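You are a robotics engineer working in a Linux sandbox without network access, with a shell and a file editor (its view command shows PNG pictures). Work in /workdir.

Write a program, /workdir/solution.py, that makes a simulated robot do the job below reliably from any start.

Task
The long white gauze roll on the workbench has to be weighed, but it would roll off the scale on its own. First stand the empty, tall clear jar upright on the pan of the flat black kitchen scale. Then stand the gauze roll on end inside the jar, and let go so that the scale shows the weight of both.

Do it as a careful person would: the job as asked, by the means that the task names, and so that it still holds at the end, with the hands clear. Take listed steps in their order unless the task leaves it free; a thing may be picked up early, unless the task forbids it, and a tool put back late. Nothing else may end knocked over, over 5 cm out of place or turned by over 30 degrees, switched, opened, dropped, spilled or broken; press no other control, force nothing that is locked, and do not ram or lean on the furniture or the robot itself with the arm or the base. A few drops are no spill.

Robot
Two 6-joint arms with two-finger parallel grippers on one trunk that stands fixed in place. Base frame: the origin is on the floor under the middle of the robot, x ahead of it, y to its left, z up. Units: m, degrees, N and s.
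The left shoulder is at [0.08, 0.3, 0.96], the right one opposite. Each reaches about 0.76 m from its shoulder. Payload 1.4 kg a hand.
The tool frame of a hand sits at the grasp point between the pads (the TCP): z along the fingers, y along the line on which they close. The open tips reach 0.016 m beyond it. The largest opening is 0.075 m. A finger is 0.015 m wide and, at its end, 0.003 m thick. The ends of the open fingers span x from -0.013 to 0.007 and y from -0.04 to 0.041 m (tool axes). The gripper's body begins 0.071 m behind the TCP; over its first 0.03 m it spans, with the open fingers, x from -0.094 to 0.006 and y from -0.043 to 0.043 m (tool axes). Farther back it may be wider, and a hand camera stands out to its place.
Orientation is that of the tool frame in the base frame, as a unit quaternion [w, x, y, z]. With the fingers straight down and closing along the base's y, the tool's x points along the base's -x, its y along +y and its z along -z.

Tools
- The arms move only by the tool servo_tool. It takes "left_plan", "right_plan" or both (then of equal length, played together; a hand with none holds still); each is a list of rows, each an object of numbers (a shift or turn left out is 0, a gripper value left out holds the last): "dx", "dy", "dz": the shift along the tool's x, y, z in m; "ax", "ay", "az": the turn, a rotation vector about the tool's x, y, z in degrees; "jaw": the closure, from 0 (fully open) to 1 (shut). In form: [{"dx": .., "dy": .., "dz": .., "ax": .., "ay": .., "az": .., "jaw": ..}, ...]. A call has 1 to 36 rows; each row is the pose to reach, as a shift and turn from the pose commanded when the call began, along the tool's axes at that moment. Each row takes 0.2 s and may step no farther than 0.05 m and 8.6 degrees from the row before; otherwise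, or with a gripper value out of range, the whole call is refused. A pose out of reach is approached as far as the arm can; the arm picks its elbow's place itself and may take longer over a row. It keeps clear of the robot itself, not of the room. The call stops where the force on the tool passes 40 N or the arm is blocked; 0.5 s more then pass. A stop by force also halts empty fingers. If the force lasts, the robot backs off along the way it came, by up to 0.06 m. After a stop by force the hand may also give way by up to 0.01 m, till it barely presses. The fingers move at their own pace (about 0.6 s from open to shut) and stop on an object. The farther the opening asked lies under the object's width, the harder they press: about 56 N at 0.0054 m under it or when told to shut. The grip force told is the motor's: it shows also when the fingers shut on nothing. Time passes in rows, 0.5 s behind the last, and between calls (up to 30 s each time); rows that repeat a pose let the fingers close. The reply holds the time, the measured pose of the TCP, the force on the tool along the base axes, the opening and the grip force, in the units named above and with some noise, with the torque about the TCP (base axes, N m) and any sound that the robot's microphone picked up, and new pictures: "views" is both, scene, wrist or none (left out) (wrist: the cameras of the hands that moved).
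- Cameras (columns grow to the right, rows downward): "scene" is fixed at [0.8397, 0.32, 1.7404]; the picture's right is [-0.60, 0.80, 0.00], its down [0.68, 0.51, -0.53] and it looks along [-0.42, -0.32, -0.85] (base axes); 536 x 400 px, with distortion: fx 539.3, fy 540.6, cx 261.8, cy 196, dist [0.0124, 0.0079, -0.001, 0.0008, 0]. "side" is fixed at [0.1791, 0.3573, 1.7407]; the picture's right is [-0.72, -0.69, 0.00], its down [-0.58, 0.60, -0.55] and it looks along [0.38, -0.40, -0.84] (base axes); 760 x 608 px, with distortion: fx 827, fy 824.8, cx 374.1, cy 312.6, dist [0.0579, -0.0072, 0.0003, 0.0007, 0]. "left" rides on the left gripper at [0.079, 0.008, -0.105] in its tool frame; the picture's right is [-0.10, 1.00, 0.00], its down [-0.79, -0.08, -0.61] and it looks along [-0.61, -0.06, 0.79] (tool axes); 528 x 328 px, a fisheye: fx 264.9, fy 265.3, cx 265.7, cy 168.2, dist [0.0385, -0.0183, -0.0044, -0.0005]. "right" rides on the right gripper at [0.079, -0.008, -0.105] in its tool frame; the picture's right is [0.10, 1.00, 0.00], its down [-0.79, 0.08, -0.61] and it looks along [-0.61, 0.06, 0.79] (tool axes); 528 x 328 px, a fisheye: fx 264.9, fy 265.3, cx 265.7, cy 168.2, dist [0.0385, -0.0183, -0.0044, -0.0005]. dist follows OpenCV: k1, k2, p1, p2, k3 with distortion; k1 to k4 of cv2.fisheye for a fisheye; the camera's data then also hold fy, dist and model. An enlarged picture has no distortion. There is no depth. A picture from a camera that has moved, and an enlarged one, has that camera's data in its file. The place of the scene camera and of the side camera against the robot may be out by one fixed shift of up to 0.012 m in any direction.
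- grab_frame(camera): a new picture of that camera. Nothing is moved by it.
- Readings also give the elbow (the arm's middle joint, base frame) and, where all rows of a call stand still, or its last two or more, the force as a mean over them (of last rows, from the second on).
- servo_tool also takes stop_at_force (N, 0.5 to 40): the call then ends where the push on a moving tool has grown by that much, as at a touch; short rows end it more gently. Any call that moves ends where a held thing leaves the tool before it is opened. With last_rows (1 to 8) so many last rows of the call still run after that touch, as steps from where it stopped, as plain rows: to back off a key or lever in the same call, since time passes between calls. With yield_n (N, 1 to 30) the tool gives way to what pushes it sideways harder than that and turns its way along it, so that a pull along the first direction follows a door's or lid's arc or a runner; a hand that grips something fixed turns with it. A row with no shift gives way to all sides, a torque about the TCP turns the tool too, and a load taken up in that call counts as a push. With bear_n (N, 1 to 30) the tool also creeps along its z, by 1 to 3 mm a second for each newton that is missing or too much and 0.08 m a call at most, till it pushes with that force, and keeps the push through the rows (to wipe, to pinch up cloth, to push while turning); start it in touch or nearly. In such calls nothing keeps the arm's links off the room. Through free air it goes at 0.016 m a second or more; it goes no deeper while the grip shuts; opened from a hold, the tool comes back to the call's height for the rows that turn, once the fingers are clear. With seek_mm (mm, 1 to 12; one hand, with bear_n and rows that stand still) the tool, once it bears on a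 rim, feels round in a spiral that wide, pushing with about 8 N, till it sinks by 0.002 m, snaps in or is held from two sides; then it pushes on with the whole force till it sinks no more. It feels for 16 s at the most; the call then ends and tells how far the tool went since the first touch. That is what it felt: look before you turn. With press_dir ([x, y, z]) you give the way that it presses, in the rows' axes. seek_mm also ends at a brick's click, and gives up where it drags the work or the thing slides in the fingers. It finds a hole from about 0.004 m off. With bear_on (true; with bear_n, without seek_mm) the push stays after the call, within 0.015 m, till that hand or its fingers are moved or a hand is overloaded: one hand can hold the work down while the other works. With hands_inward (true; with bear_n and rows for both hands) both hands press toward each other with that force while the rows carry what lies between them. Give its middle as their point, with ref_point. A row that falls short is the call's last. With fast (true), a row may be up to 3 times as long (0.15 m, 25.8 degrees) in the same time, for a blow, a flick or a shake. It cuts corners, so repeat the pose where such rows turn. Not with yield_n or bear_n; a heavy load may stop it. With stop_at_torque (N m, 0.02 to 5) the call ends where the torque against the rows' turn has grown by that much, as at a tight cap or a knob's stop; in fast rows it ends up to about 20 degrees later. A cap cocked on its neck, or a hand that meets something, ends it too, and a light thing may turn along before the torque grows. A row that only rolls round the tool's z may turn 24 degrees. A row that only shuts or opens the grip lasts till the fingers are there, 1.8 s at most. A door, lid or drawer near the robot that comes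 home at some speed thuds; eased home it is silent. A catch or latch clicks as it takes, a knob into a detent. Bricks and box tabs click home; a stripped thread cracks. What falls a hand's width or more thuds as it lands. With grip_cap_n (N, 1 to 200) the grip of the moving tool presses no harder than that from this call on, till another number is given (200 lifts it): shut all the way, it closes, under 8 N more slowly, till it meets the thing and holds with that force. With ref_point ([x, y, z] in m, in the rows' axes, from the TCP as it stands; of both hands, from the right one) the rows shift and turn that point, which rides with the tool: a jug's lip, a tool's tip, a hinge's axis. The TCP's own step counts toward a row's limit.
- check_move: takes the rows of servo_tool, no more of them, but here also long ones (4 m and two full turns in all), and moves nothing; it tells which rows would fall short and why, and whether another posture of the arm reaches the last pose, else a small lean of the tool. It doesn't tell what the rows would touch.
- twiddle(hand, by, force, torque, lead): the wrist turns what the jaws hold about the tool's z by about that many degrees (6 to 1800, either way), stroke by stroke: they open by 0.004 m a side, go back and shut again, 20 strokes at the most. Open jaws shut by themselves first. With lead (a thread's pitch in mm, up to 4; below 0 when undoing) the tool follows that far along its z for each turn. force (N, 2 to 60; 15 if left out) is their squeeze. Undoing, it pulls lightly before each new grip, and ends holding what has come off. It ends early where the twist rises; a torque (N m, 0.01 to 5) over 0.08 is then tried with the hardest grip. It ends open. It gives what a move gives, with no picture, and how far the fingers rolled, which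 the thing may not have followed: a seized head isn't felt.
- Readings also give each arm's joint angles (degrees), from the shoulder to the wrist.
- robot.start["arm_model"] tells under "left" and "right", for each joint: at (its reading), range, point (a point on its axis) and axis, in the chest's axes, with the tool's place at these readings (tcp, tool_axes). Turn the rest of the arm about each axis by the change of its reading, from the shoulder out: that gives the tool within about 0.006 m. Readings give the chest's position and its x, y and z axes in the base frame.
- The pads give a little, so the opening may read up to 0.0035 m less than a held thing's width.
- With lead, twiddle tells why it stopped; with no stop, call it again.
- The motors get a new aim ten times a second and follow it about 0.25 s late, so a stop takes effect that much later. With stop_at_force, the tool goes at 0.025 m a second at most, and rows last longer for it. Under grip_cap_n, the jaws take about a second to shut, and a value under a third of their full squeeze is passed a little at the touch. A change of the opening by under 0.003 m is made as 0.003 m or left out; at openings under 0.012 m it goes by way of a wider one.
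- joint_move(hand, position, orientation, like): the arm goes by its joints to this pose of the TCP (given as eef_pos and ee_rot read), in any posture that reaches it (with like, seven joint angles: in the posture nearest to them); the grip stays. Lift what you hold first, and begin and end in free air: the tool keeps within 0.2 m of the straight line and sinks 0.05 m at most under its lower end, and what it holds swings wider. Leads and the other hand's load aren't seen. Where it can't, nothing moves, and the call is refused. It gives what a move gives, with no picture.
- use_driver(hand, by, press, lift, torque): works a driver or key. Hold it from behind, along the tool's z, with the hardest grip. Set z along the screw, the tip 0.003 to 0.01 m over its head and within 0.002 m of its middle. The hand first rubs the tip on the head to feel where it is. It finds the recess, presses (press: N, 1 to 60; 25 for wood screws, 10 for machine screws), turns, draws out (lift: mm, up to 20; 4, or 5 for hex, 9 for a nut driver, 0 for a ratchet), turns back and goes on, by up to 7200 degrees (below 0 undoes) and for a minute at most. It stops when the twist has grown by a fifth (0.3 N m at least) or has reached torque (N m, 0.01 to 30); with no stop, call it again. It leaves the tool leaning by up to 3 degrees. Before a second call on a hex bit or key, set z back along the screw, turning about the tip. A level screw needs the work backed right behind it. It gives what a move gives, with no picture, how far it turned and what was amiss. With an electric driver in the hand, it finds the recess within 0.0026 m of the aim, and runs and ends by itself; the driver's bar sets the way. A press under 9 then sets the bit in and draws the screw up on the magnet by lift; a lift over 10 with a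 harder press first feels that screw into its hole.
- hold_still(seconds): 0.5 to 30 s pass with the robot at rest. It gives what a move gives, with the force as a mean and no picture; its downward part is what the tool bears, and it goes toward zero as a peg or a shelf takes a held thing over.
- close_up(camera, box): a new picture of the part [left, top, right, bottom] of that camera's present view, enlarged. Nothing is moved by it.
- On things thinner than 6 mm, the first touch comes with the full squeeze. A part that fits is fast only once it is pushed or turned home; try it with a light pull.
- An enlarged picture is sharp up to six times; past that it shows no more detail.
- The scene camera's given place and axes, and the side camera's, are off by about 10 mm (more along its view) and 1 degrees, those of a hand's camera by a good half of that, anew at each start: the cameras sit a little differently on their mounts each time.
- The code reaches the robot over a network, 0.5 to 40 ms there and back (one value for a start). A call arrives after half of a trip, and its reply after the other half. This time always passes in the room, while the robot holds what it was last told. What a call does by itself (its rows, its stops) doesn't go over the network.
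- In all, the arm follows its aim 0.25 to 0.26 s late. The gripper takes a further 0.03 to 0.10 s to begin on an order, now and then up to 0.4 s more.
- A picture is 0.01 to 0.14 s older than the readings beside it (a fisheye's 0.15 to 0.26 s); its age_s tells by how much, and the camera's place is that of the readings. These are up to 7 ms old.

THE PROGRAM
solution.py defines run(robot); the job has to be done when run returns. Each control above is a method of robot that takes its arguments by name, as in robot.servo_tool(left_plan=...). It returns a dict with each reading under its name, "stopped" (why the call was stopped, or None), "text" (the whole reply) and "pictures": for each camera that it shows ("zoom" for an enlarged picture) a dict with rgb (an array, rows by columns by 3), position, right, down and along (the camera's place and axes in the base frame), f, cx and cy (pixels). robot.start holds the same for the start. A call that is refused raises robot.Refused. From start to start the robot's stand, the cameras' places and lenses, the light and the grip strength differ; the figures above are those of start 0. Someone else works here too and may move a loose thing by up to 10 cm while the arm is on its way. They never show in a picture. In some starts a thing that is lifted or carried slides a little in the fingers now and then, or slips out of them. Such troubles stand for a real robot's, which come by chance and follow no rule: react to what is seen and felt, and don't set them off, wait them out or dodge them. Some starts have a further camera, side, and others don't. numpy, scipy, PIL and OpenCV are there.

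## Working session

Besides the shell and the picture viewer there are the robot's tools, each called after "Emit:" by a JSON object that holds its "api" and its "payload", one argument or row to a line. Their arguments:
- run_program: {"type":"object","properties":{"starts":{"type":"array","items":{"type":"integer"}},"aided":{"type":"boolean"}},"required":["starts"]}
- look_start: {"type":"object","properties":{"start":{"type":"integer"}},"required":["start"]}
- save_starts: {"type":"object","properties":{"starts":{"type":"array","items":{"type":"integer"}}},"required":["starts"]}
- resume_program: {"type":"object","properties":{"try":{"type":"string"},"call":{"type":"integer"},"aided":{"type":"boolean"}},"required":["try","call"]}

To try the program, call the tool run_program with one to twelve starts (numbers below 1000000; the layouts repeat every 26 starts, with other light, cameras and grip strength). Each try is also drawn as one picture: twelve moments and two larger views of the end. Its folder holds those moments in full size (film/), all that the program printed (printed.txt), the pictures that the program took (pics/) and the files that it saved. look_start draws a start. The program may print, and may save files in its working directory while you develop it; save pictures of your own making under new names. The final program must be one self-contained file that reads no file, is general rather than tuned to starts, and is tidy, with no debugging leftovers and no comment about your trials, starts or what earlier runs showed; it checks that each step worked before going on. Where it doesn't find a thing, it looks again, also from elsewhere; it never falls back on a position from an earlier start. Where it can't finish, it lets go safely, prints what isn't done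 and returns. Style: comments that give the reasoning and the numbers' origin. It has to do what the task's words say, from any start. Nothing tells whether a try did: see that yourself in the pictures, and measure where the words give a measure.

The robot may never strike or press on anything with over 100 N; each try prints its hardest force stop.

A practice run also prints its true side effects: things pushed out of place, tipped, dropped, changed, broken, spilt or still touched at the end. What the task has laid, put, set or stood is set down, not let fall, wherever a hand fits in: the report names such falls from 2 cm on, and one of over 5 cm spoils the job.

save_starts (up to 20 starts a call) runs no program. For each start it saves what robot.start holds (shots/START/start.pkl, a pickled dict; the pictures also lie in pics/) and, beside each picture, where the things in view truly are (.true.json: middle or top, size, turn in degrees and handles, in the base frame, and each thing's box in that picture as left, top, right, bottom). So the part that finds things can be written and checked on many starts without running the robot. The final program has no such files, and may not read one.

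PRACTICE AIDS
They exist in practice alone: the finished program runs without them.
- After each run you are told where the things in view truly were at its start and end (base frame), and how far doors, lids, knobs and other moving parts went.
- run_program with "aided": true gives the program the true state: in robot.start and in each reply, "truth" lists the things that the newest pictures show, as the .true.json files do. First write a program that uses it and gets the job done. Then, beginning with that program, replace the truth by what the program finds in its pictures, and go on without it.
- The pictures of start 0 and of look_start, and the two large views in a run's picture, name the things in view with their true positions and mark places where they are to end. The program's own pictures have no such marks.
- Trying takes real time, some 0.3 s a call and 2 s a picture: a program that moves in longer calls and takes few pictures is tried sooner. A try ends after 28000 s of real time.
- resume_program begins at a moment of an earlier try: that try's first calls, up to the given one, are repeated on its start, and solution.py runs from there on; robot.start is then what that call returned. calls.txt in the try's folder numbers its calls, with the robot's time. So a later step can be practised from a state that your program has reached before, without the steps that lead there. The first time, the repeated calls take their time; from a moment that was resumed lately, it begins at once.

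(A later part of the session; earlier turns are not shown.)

```bash
cd /workdir && wc -l src/*.py && cat src/p3_job.py
```

```text
   87 src/dev.py
   24 src/inject_drop.py
  482 src/p1_see.py
  296 src/p2_arm.py
  566 src/p3_job.py
 1455 total


# The part of the bench that lies within the arms' reach: where the searches begin.
WORK_MIDDLE, WORK_REACH = np.array([0.58, 0.0, BENCH]), 0.3
# The least scores that count as a sighting. A crisp outline scores about 0.3, the jar's faint one about 0.15, and a
# chance fit in clutter up to about 0.1. Less will do where the thing is expected in just that place.
SURE = {"scale": 0.19, "pink tub": 0.12, "magenta tub": 0.08, "moved": 0.2, "landmarks": 0.13, "fingers": 0.25,
        "jar": 0.105, "jar expected": 0.07, "roll": 0.17, "roll near": 0.06, "roll held": 0.12, "roll standing": 0.16}
# The jar's foot is carried low, so that it would land on its feet if it slipped: 3 mm for the tare button, 6 mm by
# which the load bends the arm unread, and 5 mm to spare.
CARRY_HEIGHT = SCALE_TOP + 0.014
# The flat pads bridge more of the curved wall the deeper they dip, so the opening gauges the depth: 5.3 mm at 18 mm,
# just above the jar's shoulder, and 2.5 mm of depth for each further millimetre.
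PINCH_DEPTH, PINCH_OPENING, PINCH_TAPER = 0.018, 0.0053, 2.5
# The roll is held this far from its middle: 45 mm from its top end, which keeps the fingers 15 mm over the jar's rim.
ROLL_GRIP = 0.072
# A jar with its foot on the scale's edge leans by 10 degrees or more; a fit is good to about 3.
UPRIGHT = 6.0
# How far the jar may stand from the pan's middle. The foot is wholly on the plate up to 85 - 48 = 37 mm; the first
# check keeps 10 mm of that for the error of the look.
ON_PAN, STILL_ON_PAN = 0.027, 0.035
ROLL_BELOW = ROLL_GRIP + ROLL_LENGTH / 2


def route(start, goal, tubs):
    """Thirteen places for the jar's rim from start to goal, round the tubs.

    The path is an elastic band that the tubs push out to 20 mm of clearance. If the jar cannot pass between them, it
    goes over them instead.
    """
    path = np.linspace(start, goal, 13)
    for _ in range(200):
        pull = (path[:-2] + path[2:]) / 2 - path[1:-1]
        for name, place in tubs.items():
            away = (path[1:-1] - place) * [1, 1, 0]
            gap = np.linalg.norm(away, axis=1, keepdims=True) - TUBS[name].radius - JAR_RADIUS
            pull += 0.6 * np.maximum(0.02 - gap, 0) * unit(away)
        path[1:-1] += 0.5 * pull
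    touched = [TUBS[name].top for name, place in tubs.items()
               if apart(path[2:-2], place).min() < TUBS[name].radius + JAR_RADIUS - 0.006]
    if touched:
        return np.linspace(start, goal, 13) + (max(touched) + 0.02 - CARRY_HEIGHT) * UP
    return path


def pinch_pose(rim, axis, bearing, tilt):
    """The hand's pose for pinching the neck's wall on the left of the jar, one finger inside and one outside.

    The fingers reach 15 mm beyond the TCP and span -7.5 to 6 mm across at their ends. The stretch of them that dips
    below the rim is centred on the wall's tangent point, so that shutting them does not push the jar along.
    """
    axes = hand_axes(bearing, tilt)
    sin, cos = np.sin(np.radians(tilt)), np.cos(np.radians(tilt))
    height = 0.015 * cos + 0.006 * sin - PINCH_DEPTH
    front = 0.015 * sin + 0.0075 * cos
    back = 0.015 * sin - 0.006 * cos - PINCH_DEPTH * sin / cos
    place = (JAR_NECK - 0.002) * axes[:, 1] + height * UP - (front + back) / 2 * heading(bearing)
    lean = turn_between(UP, axis)
    return rim + lean @ place, lean @ axes


class Job:
    """What is known of the bench, and the steps of the job."""

    def __init__(self, robot):
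        self.robot = robot
        self.left, self.right = Arm(robot, "left"), Arm(robot, "right")
        self.fixed = [Camera(robot, name) for name in ("scene", "side") if name in robot.start["pictures"]]
        self.scale, self.tubs, self.jar, self.roll_left_at = None, {}, None, None
        self.jar_placed = self.done = False
        self.way_back = []  # the poses by which the held thing came, to return it if a step fails

    def landmarks(self):
        """Points and tangents on the outlines of the scale and the tubs."""
        frame = scale_frame(self.scale.axis)
        rims = [place + TUBS[name].radius * RING for name, place in self.tubs.items()]
        return (np.vstack([self.scale.place + SCALE_EDGES @ frame] + rims),
                np.vstack([SCALE_TANGENTS @ frame] + [np.cross(UP, RING)] * len(rims)))

    def pan(self):
        return self.scale.place + PAN_SHIFT * self.scale.axis

    def beyond_scale(self, places):
        """How far these places lie outside the scale's outline, seen from above; negative inside."""
        corner = np.abs((places - self.scale.place) @ scale_frame(self.scale.axis).T) - SCALE_HALF + SCALE_CORNER
        return np.linalg.norm(np.maximum(corner, 0), axis=-1) - SCALE_CORNER

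    def jar_likelihood(self, rims, axes):
        """From 0 to 1, whether a jar can stand so: its foot on the bench or the scale, and not in a tub."""
        feet = rims - JAR_HEIGHT * axes
        beyond = self.beyond_scale(feet)
        lowest, highest = (BENCH + (SCALE_TOP - BENCH) * ramp(beyond, edge, edge - 0.02) for edge in (0.0, JAR_FOOT))
        weight = 1 - 0.6 * ramp(np.maximum(lowest - feet[:, 2], feet[:, 2] - highest), 0.008, 0.025)
        for name, place in self.tubs.items():
            weight *= ramp(apart(rims, place) - TUBS[name].radius - JAR_RADIUS, -0.05, -0.025)
        return weight

    def update_landmarks(self, camera):
        """Take the scale and the tubs from the camera's latest view.

        The first camera that sees the scale sets the frame. Later, a landmark is replaced only where it clearly shows
        elsewhere, because an arm may just be hiding it.
        """
        view = camera.latest
        scale = find_scale(view, WORK_MIDDLE, WORK_REACH, give=1e-5 if self.scale else 0.012)
        if self.scale:
            blur = view.blur_for(0.0015, WORK_MIDDLE)
            before = scale_score(view, self.scale.place[None], self.scale.axis[None], blur)
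            if scale.score > max(SURE["moved"], 2 * before[0]):
                self.scale = scale
        elif scale.score > SURE["scale"]:
            # The camera errs most along its view. Slide it along that line till the scale lies at its true height.
            sight = scale.place - view.eye
            shift = sight * (SCALE_TOP - scale.place[2]) / sight[2]
            camera.adjust(np.eye(3), shift)
            self.scale = scale._replace(place=scale.place + shift)
        else:
            return
        for name, tub in TUBS.items():
            seen = find_tub(view, WORK_MIDDLE + [0.05, 0.1, 0], WORK_REACH, tub)
            known = name in self.tubs
            unmoved = known and apart(seen.place, self.tubs[name]) < 0.012
            if seen.score > SURE["moved" if known else name] and not unmoved:
                self.tubs[name] = seen.place

    def survey(self):
        """Take new pictures with the fixed cameras, and notice landmarks that have been moved."""
        for camera in self.fixed:
            camera.look()
            if self.scale and not camera.placed:
                camera.register(*self.landmarks())
            if camera.placed or not self.scale:
                self.update_landmarks(camera)

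    def look_for_scale(self):
        """Look again with the fixed cameras, then with each hand's camera from two places."""
        self.survey()
        for arm, aside in ((self.right, 0.0), (self.right, 0.5), (self.left, -0.5), (self.left, 0.0)):
            if self.scale:
                return
            rest = arm.pose()
            arm.swing(arm.vantage(WORK_MIDDLE, 0.12, 1.07, 20, aside))
            arm.look()
            self.update_landmarks(arm)
            arm.swing(rest)
            self.survey()
        if not self.scale:
            raise Setback("the scale is not to be seen")

    def watchers(self):
        """The cameras that are tied to the landmarks."""
        return [self.left] + [camera for camera in self.fixed if camera.placed]

    def sight_jar(self, cameras, around, reach, lean=0.24):
        """Find the jar in whole views, then refine it in close-ups. Tells whether it was seen."""
        self.survey()
        self.left.look()
        self.left.register(*self.landmarks())
        rough = find_jar([camera.latest for camera in cameras], around, reach, self.jar_likelihood, favour=0.2)
        views = [camera.close_up(rough.place - 0.06 * UP, 0.12) for camera in cameras]
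        jar = find_jar(views, rough.place, 0.02, self.jar_likelihood, lean=lean)
        if degrees_between(jar.axis, UP) < UPRIGHT:
            jar = jar._replace(axis=UP)
        expected = self.jar is not None and apart(jar.place, self.jar.place) < 0.03 and jar.axis is UP
        if jar.score < SURE["jar expected" if expected else "jar"] or (not lean and jar.axis is not UP):
            return False
        self.jar = jar
        return True

    def look_for_jar(self):
        """Look where the jar was last, then at the whole place round the scale, each from up to two sides.

        At 1.13 m the hand passes over the jar and a roll standing in it. Places where the arm leaves the scene
        camera's view free come first.
        """
        arm, eye = self.left, self.fixed[0].latest.eye
        looks = [(self.jar.place, (0.15, 0.25))] if self.jar else []
        for target, distances in looks + [(self.pan(), (0.25,))]:
            rim = at_height(target, BENCH + JAR_HEIGHT)
            poses = filter(None, (arm.vantage(rim, away, 1.13, 25, aside, glance=0.6)
                                  for away in distances for aside in (-0.3, 0.0, -0.6, 0.3)))
            for pose in sorted(poses, key=lambda pose: arm.in_the_way(pose, eye, rim))[:2]:
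                arm.swing(pose, jaw=0.9)
                if self.sight_jar(self.watchers(), rim, 0.25):
                    return
        self.jar_placed = False
        raise Setback("the jar is not to be seen")

    def jar_on_pan(self):
        off = scale_frame(self.scale.axis) @ (self.jar.place - self.pan())
        self.jar_placed = self.jar.axis is UP and np.abs(off).max() < (STILL_ON_PAN if self.jar_placed else ON_PAN)
        return self.jar_placed

    def plan_pinch(self):
        """The hand's pose for the pinch and its poses for the carry.

        The jar must stay upright, so the hand keeps one tilt throughout: the steepest that reaches all the way. From
        48 degrees on the arm reaches the pan; beyond 75 the fingers lie too flat on the rim.
        """
        arm, (_, rim, axis) = self.left, self.jar
        foot = rim - JAR_HEIGHT * axis
        support = SCALE_TOP if axis is UP and self.beyond_scale(foot) < 0 else BENCH
        lowest = foot[2] - JAR_FOOT * np.hypot(*axis[:2])
        # The lift is reckoned from the foot as seen, so that an error in the seen height drops out.
        carried = lowest + CARRY_HEIGHT - support + JAR_HEIGHT
        # In touching down, the elbow sticks while the shoulder sinks, which takes the hand about 10 mm outward.
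        goal = self.pan() - 0.01 * heading(arm.bearing(self.pan()))
        path = route(at_height(rim, carried), at_height(goal, carried), self.tubs)
        best = None
        for tilt in range(48, 76, 3):
            for aside in np.radians([8, 0, 16]):
                pick = pinch_pose(rim, axis, arm.bearing(rim) + aside, tilt)
                carry = [pinch_pose(place, UP, arm.bearing(place) + aside, tilt) for place in path]
                slack = arm.slack(carry[-1], pick, carry[0], carry[6])
                if best is None or slack > best[0]:
                    best = slack, pick, carry, tilt
            if best[0] > 12:
                break
        if best[0] < -10:
            raise Setback("the jar or the pan is out of reach")
        return best[1:3]

    def pick_jar(self):
        """Look at the jar from close by, in case it has been moved, and pinch its rim. Returns the carry's poses."""
        arm = self.left
        for _ in range(2):
            expected = self.jar.place
            arm.swing(arm.vantage(expected, 0.05, expected[2] + 0.06, 40), jaw=0.0)
            if not self.sight_jar([arm], expected, 0.12, lean=0.0 if self.jar.axis is UP else 0.24):
                raise Setback("the jar is no longer where it was")
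            if apart(self.jar.place, expected) < 0.025:
                break
        else:
            raise Setback("the looks at the jar do not agree")
        (planned, axes), carry = self.plan_pinch()
        over = arm.raised((planned, axes), 0.03)
        arm.swing(over, jaw=0.4)
        arm.settle(over, within=0.005)
        place = planned
        for _ in range(3):
            arm.follow([(place, axes)], step=0.012)
            arm.settle((place, axes), within=0.003)
            height = arm.pose()[0][2]
            opening = arm.grip(1.0)
            if abs(opening - PINCH_OPENING) < 0.002:
                arm.held, arm.least_opening = "jar", 0.001
                return [(spot + (height - planned[2]) * UP, turned) for spot, turned in carry]
            arm.grip(0.4)
            # Shut on nothing even after going deeper: the wall is not between the fingers.
            if opening < 0.0012 and place is not planned:
                break
            place = at_height(planned, height + np.clip(PINCH_TAPER * (opening - PINCH_OPENING), -0.01, 0.01))
        raise Setback("the pinch on the jar's rim is not sound")

    def carry_jar(self, carry):
        """Carry the jar in short legs, checking the pinch after each.

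        A pinch that has narrowed means that the jar has slid down. If its foot was well over the scale, the scale has
        caught it, and it is lifted again. Otherwise it may hang against the scale's side, and has to be put back and
        taken anew.
        """
        arm = self.left
        firm, slid, spare = arm.opening(), 0.0, 0.0
        self.way_back = [(arm.pose()[0] + 0.02 * UP, arm.pose()[1])]
        for leg, (place, axes) in enumerate(carry):
            over_scale = self.beyond_scale(self.jar.place) < JAR_FOOT - 0.018 and leg > 0
            self.jar = Sighting(0.0, place - JAR_NECK * axes[:, 1], UP)
            pose = place + (slid - spare * (leg == 1)) * UP, axes
            arm.follow([pose], step=0.012)
            if leg in (0, len(carry) - 1):
                added = arm.settle(pose, within=0.003)
                # Of the nudges that the lift needed, 8 mm bear the load and the rest is held back by the shoulder's
                # friction. An outward move sets that free, so the next leg leaves it out.
                if (carry[2][0] - place) @ heading(arm.bearing(place)) > 0:
                    spare = np.clip(added[2] - 0.008, 0, 0.01)
            self.way_back.append((place + 0.005 * UP, axes))
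            if not slid and arm.opening() < firm - 0.001:
                if not over_scale:
                    raise Setback("the jar slid in the fingers")
                slid = 0.01
                arm.settle((place + slid * UP, axes), within=0.003)

    def move_jar(self):
        """Stand the jar on the pan, or after a setback where it was; then lift the fingers out of its mouth."""
        arm = self.left
        try:
            self.carry_jar(self.pick_jar())
            self.way_back = []
        finally:
            arm.let_go(0.5, self.way_back[::-1])
            arm.follow([arm.raised(arm.pose(), 0.05)], step=0.015)

    def look_for_roll(self):
        """Find the whole roll with the right hand's camera, whose errors are those of the hand that will grip it.

        It looks where the fixed cameras see the roll, and then over the rest of the bench that this hand reaches.
        """
        arm = self.right
        seen = [find_lying_roll(camera.latest, WORK_MIDDLE + [0, -0.12, 0], WORK_REACH) for camera in self.fixed]
        likely = [roll.place for roll in sorted(seen, key=lambda roll: -roll.score) if roll.score > SURE["roll"]]
        for around in likely + [self.pan() + (x, y, 0) for x, y in ((-0.05, -0.22), (-0.1, -0.38), (0.05, -0.12))]:
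            pose = arm.vantage(around, 0.11, 1.05, 20)
            if pose:
                arm.swing(pose, jaw=0.0)
                arm.look()
                view = arm.close_up(around, 0.2)
                roll = find_lying_roll(view, around, 0.13, give=0.008)
                if roll.score > SURE["roll"]:
                    return roll
        raise Setback("the roll is not to be seen")

    def across_roll(self, place, axis, lean):
        """Tool axes with x along the roll and the fingers astride it, leaning away from the shoulder by lean."""
        down = unit(axis[2] * axis - UP)
        out = np.cross(axis, down)
        along = np.cos(lean) * down + np.sin(lean) * out * np.sign(out @ heading(self.right.bearing(place)))
        return np.column_stack([axis, np.cross(along, axis), along])

    def roll_grip(self, roll, toward):
        """The steepest grip that leaves the roll's long part pointing along toward, or None.

        The hand's camera is on the tool's +x, so it looks along that long part. The height allows for 10 mm of error
        in the fit; touch sets the final one.
        """
        axis = roll.axis * np.sign(roll.axis @ toward)
        place = roll.place - ROLL_GRIP * axis
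        place[2] = max(place[2] - 0.01, BENCH + ROLL_RADIUS)
        for lean in np.radians(range(0, 41, 3)):
            axes = self.across_roll(place, unit(axis * [1, 1, 0]), lean)
            if self.right.slack((place, axes), (place + 0.03 * UP, axes)) > 10:
                return place, axes
        return None

    def stand_up_path(self, grip):
        """Poses that lift the roll by 5 cm and turn it upright about its far end, the hand ending level.

        That end stays low and over the free place where the roll lay, but 0.13 m from the jar's axis, which leaves
        room for the hand.
        """
        place, axis = grip[0] + 0.05 * UP, grip[1][:, 0]
        axes = self.across_roll(place, axis, np.radians(30))
        tip = place + ROLL_BELOW * axis
        end = tip + max(0.13 - apart(tip, self.jar.place), 0) * unit((tip - self.jar.place) * [1, 1, 0])
        turn = Rotation.from_matrix(hand_axes(self.right.bearing(end), 90) @ axes.T).as_rotvec()
        steps = [(t, turn_by(t * turn) @ axes) for t in np.linspace(0, 1, 11)]
        return [(tip + t * (end - tip) - ROLL_BELOW * turned[:, 0], turned) for t, turned in steps]

    def choose_grip(self, roll):
        """Of the roll's two ends, take one from which the arm can stand it up; rather the one far from the jar."""
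        options = []
        for toward in (roll.axis, -roll.axis):
            grip = self.roll_grip(roll, toward)
            slack = self.right.slack(*self.stand_up_path(grip)[::2]) if grip else -np.inf
            if slack > 0:
                options.append((min(slack, 5) + 50 * min(apart(grip[0], self.jar.place), 0.3), grip))
        if not options:
            raise Setback("the roll is out of reach")
        return max(options, key=lambda option: option[0])[1]

    def over_roll(self, grip, height):
        """The grip's pose raised by height, and drawn toward the shoulder as far as the reach demands."""
        place, axes = grip
        inward = -heading(self.right.bearing(place))
        for pull in (0.0, 0.02, 0.04, 0.06, 0.09):
            pose = place + height * UP + pull * inward, axes
            if self.right.slack(pose) > 5:
                break
        return pose

    def pick_lying_roll(self):
        """Find the roll, check it again from just above, grip it and turn it upright."""
        arm = self.right
        roll = self.look_for_roll()
        grip = self.choose_grip(roll)
        arm.swing(self.over_roll(grip, 0.1), jaw=0.2)
        for _ in range(2):
            arm.follow([self.over_roll(grip, 0.055)], step=0.02)
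            view = arm.look()
            roll = refit_roll([view], grip[0], ROLL_LENGTH - ROLL_BELOW, grip[1][:, 0], grip[1][:, 1],
                              [0.012, 0.007, 0.01, 0.07, 0.07], True)
            if roll.score < SURE["roll near"]:
                raise Setback("the roll is no longer where it was")
            before, grip = grip, self.roll_grip(roll, roll.axis)
            if not grip:
                raise Setback("the roll is out of reach")
            if apart(grip[0], before[0]) < 0.008:
                break
        place, axes = grip
        arm.follow([(place - 0.035 * axes[:, 2], axes), (place - 0.015 * axes[:, 2], axes)], step=0.01, jaw=0.3)
        # With their tips on the bench the fingers reach below the roll's middle. A leaning hand touches with one tip
        # first, so it closes halfway and sinks again.
        arm.touch_down()
        arm.grip(0.55)
        arm.touch_down()
        self.grip_roll(grip)
        path = self.stand_up_path(grip)
        arm.follow([(place + 0.02 * UP, axes), path[0]], step=0.012)
        arm.settle(path[0], within=0.006)
        arm.follow(path, step=0.025)
        self.way_back += path

    def pick_standing_roll(self, roll):
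        """Grip a roll that has landed on its end: the level hand comes down over its top with the jaws wide open."""
        arm = self.right
        axes = hand_axes(arm.bearing(roll.place), 90)
        place = roll.place + ROLL_BELOW * roll.axis + 0.005 * axes[:, 2]
        # The hand's camera hangs 0.105 m behind the TCP, lower than the jar's rim.
        if apart(place - 0.105 * axes[:, 2], self.jar.place) < JAR_RADIUS + 0.03:
            raise Setback("the roll stands behind the jar")
        arm.swing((place + 0.09 * UP - 0.06 * axes[:, 2], axes), jaw=0.0)
        arm.settle((place + 0.08 * UP, axes), within=0.004)
        arm.settle((place, axes), within=0.004)
        self.grip_roll((place, axes))

    def grip_roll(self, pose):
        """Shut the jaws and check their opening: the roll is 26 mm thick, and the pads give up to 3.5 mm."""
        if not 0.022 < self.right.grip(1.0) < 0.029:
            raise Setback("the fingers missed the roll")
        self.right.held, self.right.least_opening = "roll", 0.012
        self.way_back = [pose]

    def raise_roll(self):
        """Check that the jar is still on the pan, and lift the upright roll's foot 4 cm above its rim."""
        if not (self.sight_jar(self.watchers(), self.jar.place, 0.15) and self.jar_on_pan()):
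            raise Setback("the jar is no longer on the pan")
        place, axes = self.way_back[-1]
        self.way_back.append((at_height(place, self.jar.place[2] + 0.04 + ROLL_BELOW), axes))
        self.right.follow(self.way_back[-1:], step=0.03)

    def sight_upright_roll(self, pivot, behind, axis, sideways, widths):
        """The foot and axis of a roughly upright roll as the watchers see it, or None."""
        views = [camera.close_up(pivot - 0.07 * axis, 0.17) for camera in self.watchers()]
        roll = refit_roll(views, pivot, behind, axis, sideways, widths, False)
        roll = roll._replace(place=roll.place - ROLL_LENGTH / 2 * roll.axis)
        return roll if roll.score > SURE["roll held" if self.right.held else "roll standing"] else None

    def insert_roll(self):
        """Steer the roll's foot over the jar's mouth by sight, and lower it to just above the jar's floor.

        foot and axis describe the roll in tool axes. Each look measures them anew, with the cameras that placed the
        jar; this takes up both the right hand's own error and any slide of the roll in the fingers.
        """
        arm = self.right
        foot, axis = np.array([ROLL_BELOW, 0, 0.003]), np.array([-1.0, 0, 0])

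        def holding_at(place):
            # The hand's pose that puts the roll's foot there: the roll upright, or slanted if the reach demands it.
            upright = hand_axes(arm.bearing(place), 90)
            upright = turn_between(upright @ axis, UP) @ upright
            for slant in np.radians(range(0, 25, 2)):
                axes = turn_by(-slant * upright[:, 1]) @ upright
                if arm.slack((place - axes @ foot, axes)) > 15:
                    break
            return place - axes @ foot, axes

        mouth = self.jar.place + 0.025 * UP
        # The first look is taken beside the jar, where the roll cannot strike it however it hangs.
        target = mouth + 0.02 * UP + 0.08 * unit((arm.pose()[0] - mouth) * [1, 1, 0])
        for look in range(5):
            pose = holding_at(target)
            arm.follow([pose], step=0.025)
            arm.settle(pose, within=0.004)
            place, axes = arm.pose()
            length = -foot @ axis
            roll = self.sight_upright_roll(place + axes @ (foot + length * axis), length, axes @ axis, axes[:, 1],
                                           [0.015, 0.015, 0.015, 0.07, 0.25])
            if not roll:
                raise Setback("the roll is not to be seen over the jar")
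            foot, axis = (roll.place - place) @ axes, roll.axis @ axes
            # The mouth leaves the roll about 28 mm all round.
            if look and apart(roll.place, mouth) < 0.012:
                break
            target = mouth
        else:
            raise Setback("the roll does not come over the jar's mouth")
        if -foot @ axis < JAR_HEIGHT:
            raise Setback("the roll is held too far from its end")
        floor = at_height(self.jar.place, SCALE_TOP + JAR_FLOOR)
        descent = [holding_at(place) for place in np.linspace(mouth, floor + 0.012 * UP, 8)]
        self.way_back += descent[:1]
        arm.follow(descent, step=0.02)
        arm.settle(descent[-1], within=0.005)

    def move_roll(self):
        """Stand the roll in the jar, or after a setback lay it back; then draw the hand back along its fingers."""
        arm = self.right
        # The landmarks' frame is the scene camera's; both hands are shifted against it by much the same.
        arm.offset = self.left.offset * [1, 1, 0]
        try:
            standing = self.standing_roll()
            if standing:
                self.pick_standing_roll(standing)
            else:
                self.pick_lying_roll()
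            self.raise_roll()
            self.insert_roll()
            self.way_back = []
        finally:
            arm.let_go(0.3, self.way_back[::-1])
            self.roll_left_at = arm.pose()[0]
            arm.shift(0.015 * UP - 0.05 * arm.pose()[1][:, 2], step=0.015)
            if arm.pose()[1][2, 2] > -0.7:
                arm.shift(0.03 * UP - 0.07 * arm.pose()[1][:, 2])
            arm.swing(arm.rest)

    def standing_roll(self):
        """The roll, if it is seen on its end outside the jar, below where the hand last let go of it or lost it."""
        if self.roll_left_at is None:
            return None
        pivot = at_height(self.roll_left_at, (BENCH + SCALE_TOP) / 2 + ROLL_BELOW)
        roll = self.sight_upright_roll(pivot, ROLL_BELOW, UP, heading(0.0), [0.03, 0.03, 0.01, 0.03, 0.03])
        return roll if roll and apart(roll.place, self.jar.place) > JAR_RADIUS else None

    def roll_in_jar(self):
        """Whether the roll is seen with its foot inside the jar and its shaft through the mouth."""
        roll = self.sight_upright_roll(self.jar.place, JAR_HEIGHT, UP, heading(0.0), [0.018, 0.018, 0.005, 0.2, 0.2])
        if not roll:
            return False
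        crossing = roll.place + JAR_HEIGHT * roll.axis / roll.axis[2]
        return apart(roll.place, self.jar.place) < JAR_RADIUS and apart(crossing, self.jar.place) < JAR_NECK

    def get_ready(self):
        """Survey the bench while the arms hide none of it, then lift the hands above the things on it."""
        self.survey()
        for arm in (self.left, self.right):
            arm.follow([(at_height(arm.pose()[0] - [0.03, 0, 0], 1.02), hand_axes(0.0, 20))])
            arm.find_mount()
            arm.rest = arm.pose()

    def advance(self):
        """Look at how things stand, and take the next step that is still missing."""
        if not self.right.rest:
            self.get_ready()
        if not self.scale:
            self.look_for_scale()
        self.look_for_jar()
        if not self.jar_on_pan():
            self.move_jar()
        elif self.roll_left_at is not None and self.roll_in_jar():
            self.done = True
        else:
            self.move_roll()

    def work(self):
        """Advance till the job is seen done. That takes three rounds; the others are for setbacks."""
        setbacks = Counter()
        for _ in range(14):
            try:
                self.advance()
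            except Setback as setback:
                print(f"Setback: {setback}.")
                setbacks[str(setback)] += 1
            if self.done or max(setbacks.values(), default=0) == 4:
                break
        with suppress(Setback):
            self.left.swing(self.left.rest)
        if self.done:
            print("Done: the jar stands on the pan, and the roll stands in the jar.")
        elif self.jar_placed:
            print("Not done: the jar stands on the pan, but the roll was not seen standing in it.")
        else:
            print("Not done: the jar was not seen standing on the pan, so the roll is not weighed.")


def run(robot):
    Job(robot).work()
```

```bash
cd /workdir && cat src/p2_arm.py; cat build.sh final.sh
```

```text
WIDEST = 0.075  # the jaws' largest opening


class Setback(Exception):
    """A step did not work. The job looks again and goes on from what it sees."""


class Camera:
    """A camera, with the turn and offset that bring its given pose into the landmarks' frame."""

    def __init__(self, robot, name):
        self.robot, self.name = robot, name
        self.turn, self.offset = np.eye(3), np.zeros(3)
        self.latest, self.placed = None, False

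    def pivot(self):
        return np.array(self.robot.start["pictures"][self.name]["position"], float)

    def view(self, picture):
        view = View(picture)
        view.correct(self.turn, self.offset, self.pivot())
        return view

    def look(self):
        self.latest = self.view(self.robot.grab_frame(camera=self.name)["pictures"][self.name])
        return self.latest

    def close_up(self, place, half):
        """An enlarged view that spans half to each side of the place; the whole view if the place is outside."""
        whole = self.latest
        u, v = whole.pixel(place)
        if not (0 < u < whole.width and 0 < v < whole.height):
            return self.look()
        size = whole.pixels_for(half, place)
        box = [max(0, u - size), max(0, v - size), min(whole.width, u + size), min(whole.height, v + size)]
        return self.view(self.robot.close_up(camera=self.name, box=[int(b) for b in box])["pictures"]["zoom"])

    def adjust(self, turn, offset):
        self.latest.correct(turn, offset, self.pivot() + self.offset)
        self.turn, self.offset, self.placed = turn @ self.turn, self.offset + offset, True

    def register(self, points, tangents):
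        """Correct the camera's pose so that the landmarks' outlines fall on the latest picture's edges."""
        view, pivot = self.latest, self.pivot() + self.offset
        # A hand is read some degrees off (0.04 rad), which moves its camera by a centimetre or two.
        widths = np.array([0.04, 0.04, 0.04, 0.02, 0.02, 0.01])

        def score(changes, blur):
            turns = turn_by(changes[:, :3])
            moved = (points - pivot - changes[:, None, 3:]) @ turns + pivot
            return share(*view.edge(moved, tangents @ turns, blur)) - 0.002 * ((changes / widths) ** 2).sum(1)

        value, x = search(score, scatter(widths, 12000), 0.35 * widths, (8, 4, 2, 1), count=4)
        if value > SURE["landmarks"]:
            self.adjust(turn_by(x[:3]), x[3:])


def hand_axes(bearing, tilt):
    """Tool axes with the fingers tilted from straight down toward the bearing, closing level across it."""
    along = np.sin(np.radians(tilt)) * heading(bearing) - np.cos(np.radians(tilt)) * UP
    closing = heading(bearing + np.pi / 2)
    return np.column_stack([np.cross(closing, along), closing, along])


class Arm(Camera):
    """An arm and its camera. Poses are (place, axes) of the TCP, in the landmarks' frame.

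    The camera rides on the hand, so the correction that registers it also corrects the motors' reading of the hand.
    """

    JOINTS = [0, 1, 3, 4, 5, 6]  # the third of the seven readings is fixed

    def __init__(self, robot, side):
        super().__init__(robot, side)
        model, chest = robot.start["arm_model"][side], np.array(robot.start["chest position"])
        self.home, self.limits, self.points, self.hinges = (
            np.array(model[key], float)[self.JOINTS] for key in ("at", "range", "point", "axis"))
        self.points, self.hinges = self.points + chest, unit(self.hinges)
        # The command lies a centimetre above the sagging hand, so the elbow must stay short of straight.
        self.limits[2, 0] += 15
        self.home_pose = np.array(model["tcp"]) + chest, np.array(model["tool_axes"]).T
        self.reading = robot.start
        self.held, self.least_opening = None, 0.0
        self.mount = np.zeros(3)
        self.rest = None

    def read_pose(self, reading):
        w, x, y, z = reading[self.name + "_ee_rot"]
        return np.array(reading[self.name + "_eef_pos"], float), Rotation.from_quat([x, y, z, w]).as_matrix()

    def pose(self):
        place, axes = self.read_pose(self.reading)
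        return place + self.offset, self.turn @ axes

    def pivot(self):
        return self.read_pose(self.reading)[0]

    def opening(self):
        return self.reading[self.name + "_opening"]

    def joints(self):
        return np.array(self.reading[self.name + "_joint angles"], float)[self.JOINTS]

    def view(self, picture):
        view = super().view(picture)
        place, axes = self.pose()
        view.eye += axes @ self.mount
        for hull in gripper_hulls(self.opening()):
            view.hide(place + hull @ axes.T)
        return view

    def find_mount(self):
        """Find how far the camera sits off its given place, from where it sees the hand's own fingers.

        Two pictures from different poses are used: only the fingers' edges are the same in both.
        """
        views = []
        start = self.robot.start
        for reading, pictures in ((start, start), (self.reading, self.robot.grab_frame(camera=self.name))):
            view, (place, axes) = View(pictures["pictures"][self.name]), self.read_pose(reading)
            view.correct(axes.T, -place, place)
            views.append(view)
        points, tangents = finger_outline(self.opening())
        # The stated errors of the mount: across the view, along it, and a roll about it.
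        widths = np.array([0.005, 0.005, 0.011, 0.012])

        def score(changes, blur):
            rolled = points + changes[:, None, 3:] * np.cross(view.axes[2], points)
            moved = rolled - (changes[:, :3] @ view.axes)[:, None]
            fit = np.mean([all_round(*each.edge(moved, tangents, blur), len(points) // 2) for each in views], 0)
            return fit - 0.002 * ((changes / widths) ** 2).sum(1)

        value, x = search(score, scatter(widths, 12000), widths / 3, (4, 2, 1))
        if value > SURE["fingers"]:
            self.mount = x[:3] @ view.axes

    def forward(self, angles):
        """The TCP's place and axes at these joint angles, and each joint's point and hinge."""
        turn, shift, points, hinges = np.eye(3), np.zeros(3), [], []
        steps = turn_by(self.hinges * np.radians(angles - self.home)[:, None])
        for point, hinge, step in zip(self.points, self.hinges, steps):
            points.append(turn @ point + shift)
            hinges.append(turn @ hinge)
            shift, turn = shift + turn @ (point - step @ point), turn @ step
        place, axes = self.home_pose
        return turn @ place + shift + self.offset, self.turn @ turn @ axes, np.array(points), np.array(hinges)

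    def solve(self, place, axes):
        """Joint angles for the pose by damped least squares (a radian weighs as 0.2 m), or None."""
        angles = self.home.copy()
        for _ in range(40):
            here, turned, points, hinges = self.forward(angles)
            error = np.r_[place - here, 0.2 * self.turn.T @ Rotation.from_matrix(axes @ turned.T).as_rotvec()]
            if np.linalg.norm(error) < 3e-4:
                return angles
            jacobian = np.vstack([np.cross(hinges, here - self.offset - points).T, 0.2 * hinges.T])
            step = np.degrees(np.linalg.solve(jacobian.T @ jacobian + 1e-4 * np.eye(6), jacobian.T @ error))
            angles += step * min(1, 20 / np.abs(step).max())
        return None

    def slack(self, *poses):
        """The least distance of any joint from its limit over these poses; negative when one is out of reach."""
        least = np.inf
        for pose in poses:
            angles = self.solve(*pose)
            if angles is None:
                return -np.inf
            least = min(least, (angles - self.limits[:, 0]).min(), (self.limits[:, 1] - angles).min())
        return least

    def bearing(self, place):
        """The direction from the shoulder to the place. A hand that points this way reaches farthest."""
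        x, y, _ = place - self.offset - self.points[0]
        return np.arctan2(y, x)

    def send(self, rows, **options):
        """Run the rows, and check that nothing stopped them and that what was held still is."""
        try:
            self.reading = self.robot.servo_tool(**{self.name + "_plan": rows}, **options)
        except self.robot.Refused as refusal:
            raise Setback(f"a move of the {self.name} arm was refused: {refusal}") from refusal
        if self.held and self.opening() < self.least_opening:
            thing, self.held = self.held, None
            raise Setback(f"the {thing} slipped out of the fingers")
        if self.reading["stopped"]:
            raise Setback(f"the {self.name} arm was stopped: {self.reading['stopped']}")

    def follow(self, poses, step=0.04, jaw=None):
        """Move through the poses in rows of at most step and 7 degrees (the limits are 0.05 m and 8.6).

        The rows are reckoned from the measured pose but act on the commanded one, so the arm's sag is made up for.
        """
        here, axes = self.pose()
        places = np.array([here] + [pose[0] for pose in poses])
        turns = Rotation.from_matrix([axes] + [pose[1] for pose in poses])
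        lengths = np.maximum(np.linalg.norm(np.diff(places, axis=0), axis=1) / step,
                             (turns[:-1].inv() * turns[1:]).magnitude() / np.radians(7))
        marks = np.r_[0, np.cumsum(lengths + 1e-6)]
        ticks = np.linspace(0, marks[-1], int(np.ceil(marks[-1])) + 1)[1:]
        places = np.column_stack([np.interp(ticks, marks, column) for column in places.T])
        turns = Slerp(marks, turns)(ticks).as_matrix()
        numbers = np.hstack([(places - here) @ axes, Rotation.from_matrix(axes.T @ turns).as_rotvec(degrees=True)])
        grip = {} if jaw is None else {"jaw": jaw}
        rows = [dict(zip(("dx", "dy", "dz", "ax", "ay", "az"), row), **grip) for row in numbers.tolist()]
        self.send(rows[:36])
        if len(rows) > 36:
            self.follow(list(zip(places, turns))[36:], step, jaw)

    def miss(self, pose):
        """How far the hand is from the pose; a turn counts by what it moves 0.1 m away."""
        here, axes = self.pose()
        return max(np.linalg.norm(pose[0] - here), 0.1 * Rotation.from_matrix(axes.T @ pose[1]).magnitude())

    def settle(self, pose, within=0.002):
        """Nudge the hand against the joints' friction till it is at the pose. Returns the sum of the nudges."""
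        added = np.zeros(3)
        for _ in range(4):
            if self.miss(pose) > within:
                added += pose[0] - self.pose()[0]
                self.follow([pose], step=0.015)
        if self.miss(pose) > within + 0.01:
            raise Setback(f"the {self.name} hand did not get where it was sent")
        return added

    def swing(self, pose, jaw=None):
        """Go to the pose through free air, evenly in the joints, so that no joint meets its limit on the way."""
        start, goal = self.joints(), pose and self.solve(*pose)
        if goal is None:
            raise Setback(f"the {self.name} hand cannot reach")
        self.follow([self.forward(angles)[:2] for angles in np.linspace(start, goal, 9)[1:]], jaw=jaw)

    def shift(self, by, step=0.04):
        place, axes = self.pose()
        self.follow([(place + by, axes)], step)

    def touch_down(self):
        """Lower the hand gently till it, or what it holds, rests on something.

        The joints' friction would trip a stop on force, whereas bearing goes by the force beyond it. Six rows take
        the hand some 20 mm through free air, so under 6 mm means touch.
        """
        for _ in range(4):
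            before, axes = self.pose()
            self.send([{"dz": 0.0}] * 6, bear_n=2, press_dir=(-UP @ axes).tolist())
            if before[2] - self.pose()[0][2] < 0.006:
                return

    def grip(self, jaw):
        """Set the jaws, wait a second for them, and return the opening."""
        self.held = None
        self.send([{"jaw": float(np.clip(jaw, 0, 1))}] * 5)
        return self.opening()

    def let_go(self, jaw, way=()):
        """Take what is held along the way, set it down, and open at least to jaw, whatever goes wrong meanwhile."""
        with suppress(Setback):
            if self.held and way:
                self.follow(way, step=0.015)
        with suppress(Setback):
            if self.held:
                self.touch_down()
        self.grip(min(jaw, 1 - self.opening() / WIDEST))

    def raised(self, pose, height):
        """The pose lifted and drawn back a little, with the fingers nosed up as far as the reach demands."""
        place, axes = pose
        for nose_up in np.radians(range(0, 25, 3)):
            pose = place + height * UP - 0.012 * axes[:, 2], turn_by(-nose_up * axes[:, 1]) @ axes
            if self.slack(pose) > 3:
                break
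        return pose

    def in_the_way(self, pose, eye, target):
        """From 0 to 1, how much the forearm and hand (about 0.06 m in radius) would hide the target from the eye."""
        tcp, _, points, _ = self.forward(self.solve(*pose))
        chain = np.vstack([points[2:] + self.offset, tcp])
        body = np.linspace(chain[:-1], chain[1:], 6).reshape(-1, 3)
        return ramp(np.linalg.norm(np.cross(body - target, unit(eye - target)), axis=1).min(), 0.16, 0.06)

    def vantage(self, target, away, height, tilt, aside=0.0, glance=0.0):
        """A pose from which the hand's camera sees the target, or None.

        The hand stands away short of the target, moved round it by aside. glance turns the hand about its camera,
        0.12 m behind the TCP, to take the fingers out of the way. Where the arm cannot reach that, the hand backs off
        first and noses up last, which keeps the bench in view.
        """
        bearing = self.bearing(target) + aside
        for more in range(0, 40, 5):
            for back in (0.0, 0.03, 0.06, 0.1):
                place = target - (away + back) * heading(bearing) + 0.12 * glance * heading(bearing + np.pi / 2)
                pose = at_height(place, height), hand_axes(bearing + glance, tilt + more)
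                if self.slack(pose) > 12:
                    return pose
        return None
#!/bin/bash
# build.sh [PEEK] [NO_SIDE]
cd /workdir; cat src/p1_see.py src/p2_arm.py src/p3_job.py src/dev.py > solution.py; echo "PEEK, NO_SIDE = ${1:-1}, ${2:-1}" >> solution.py; python3 -m py_compile solution.py && wc -l solution.py
#!/bin/bash
cd /workdir; cat src/p1_see.py src/p2_arm.py src/p3_job.py > solution.py; python3 -m py_compile solution.py && wc -l solution.py
```

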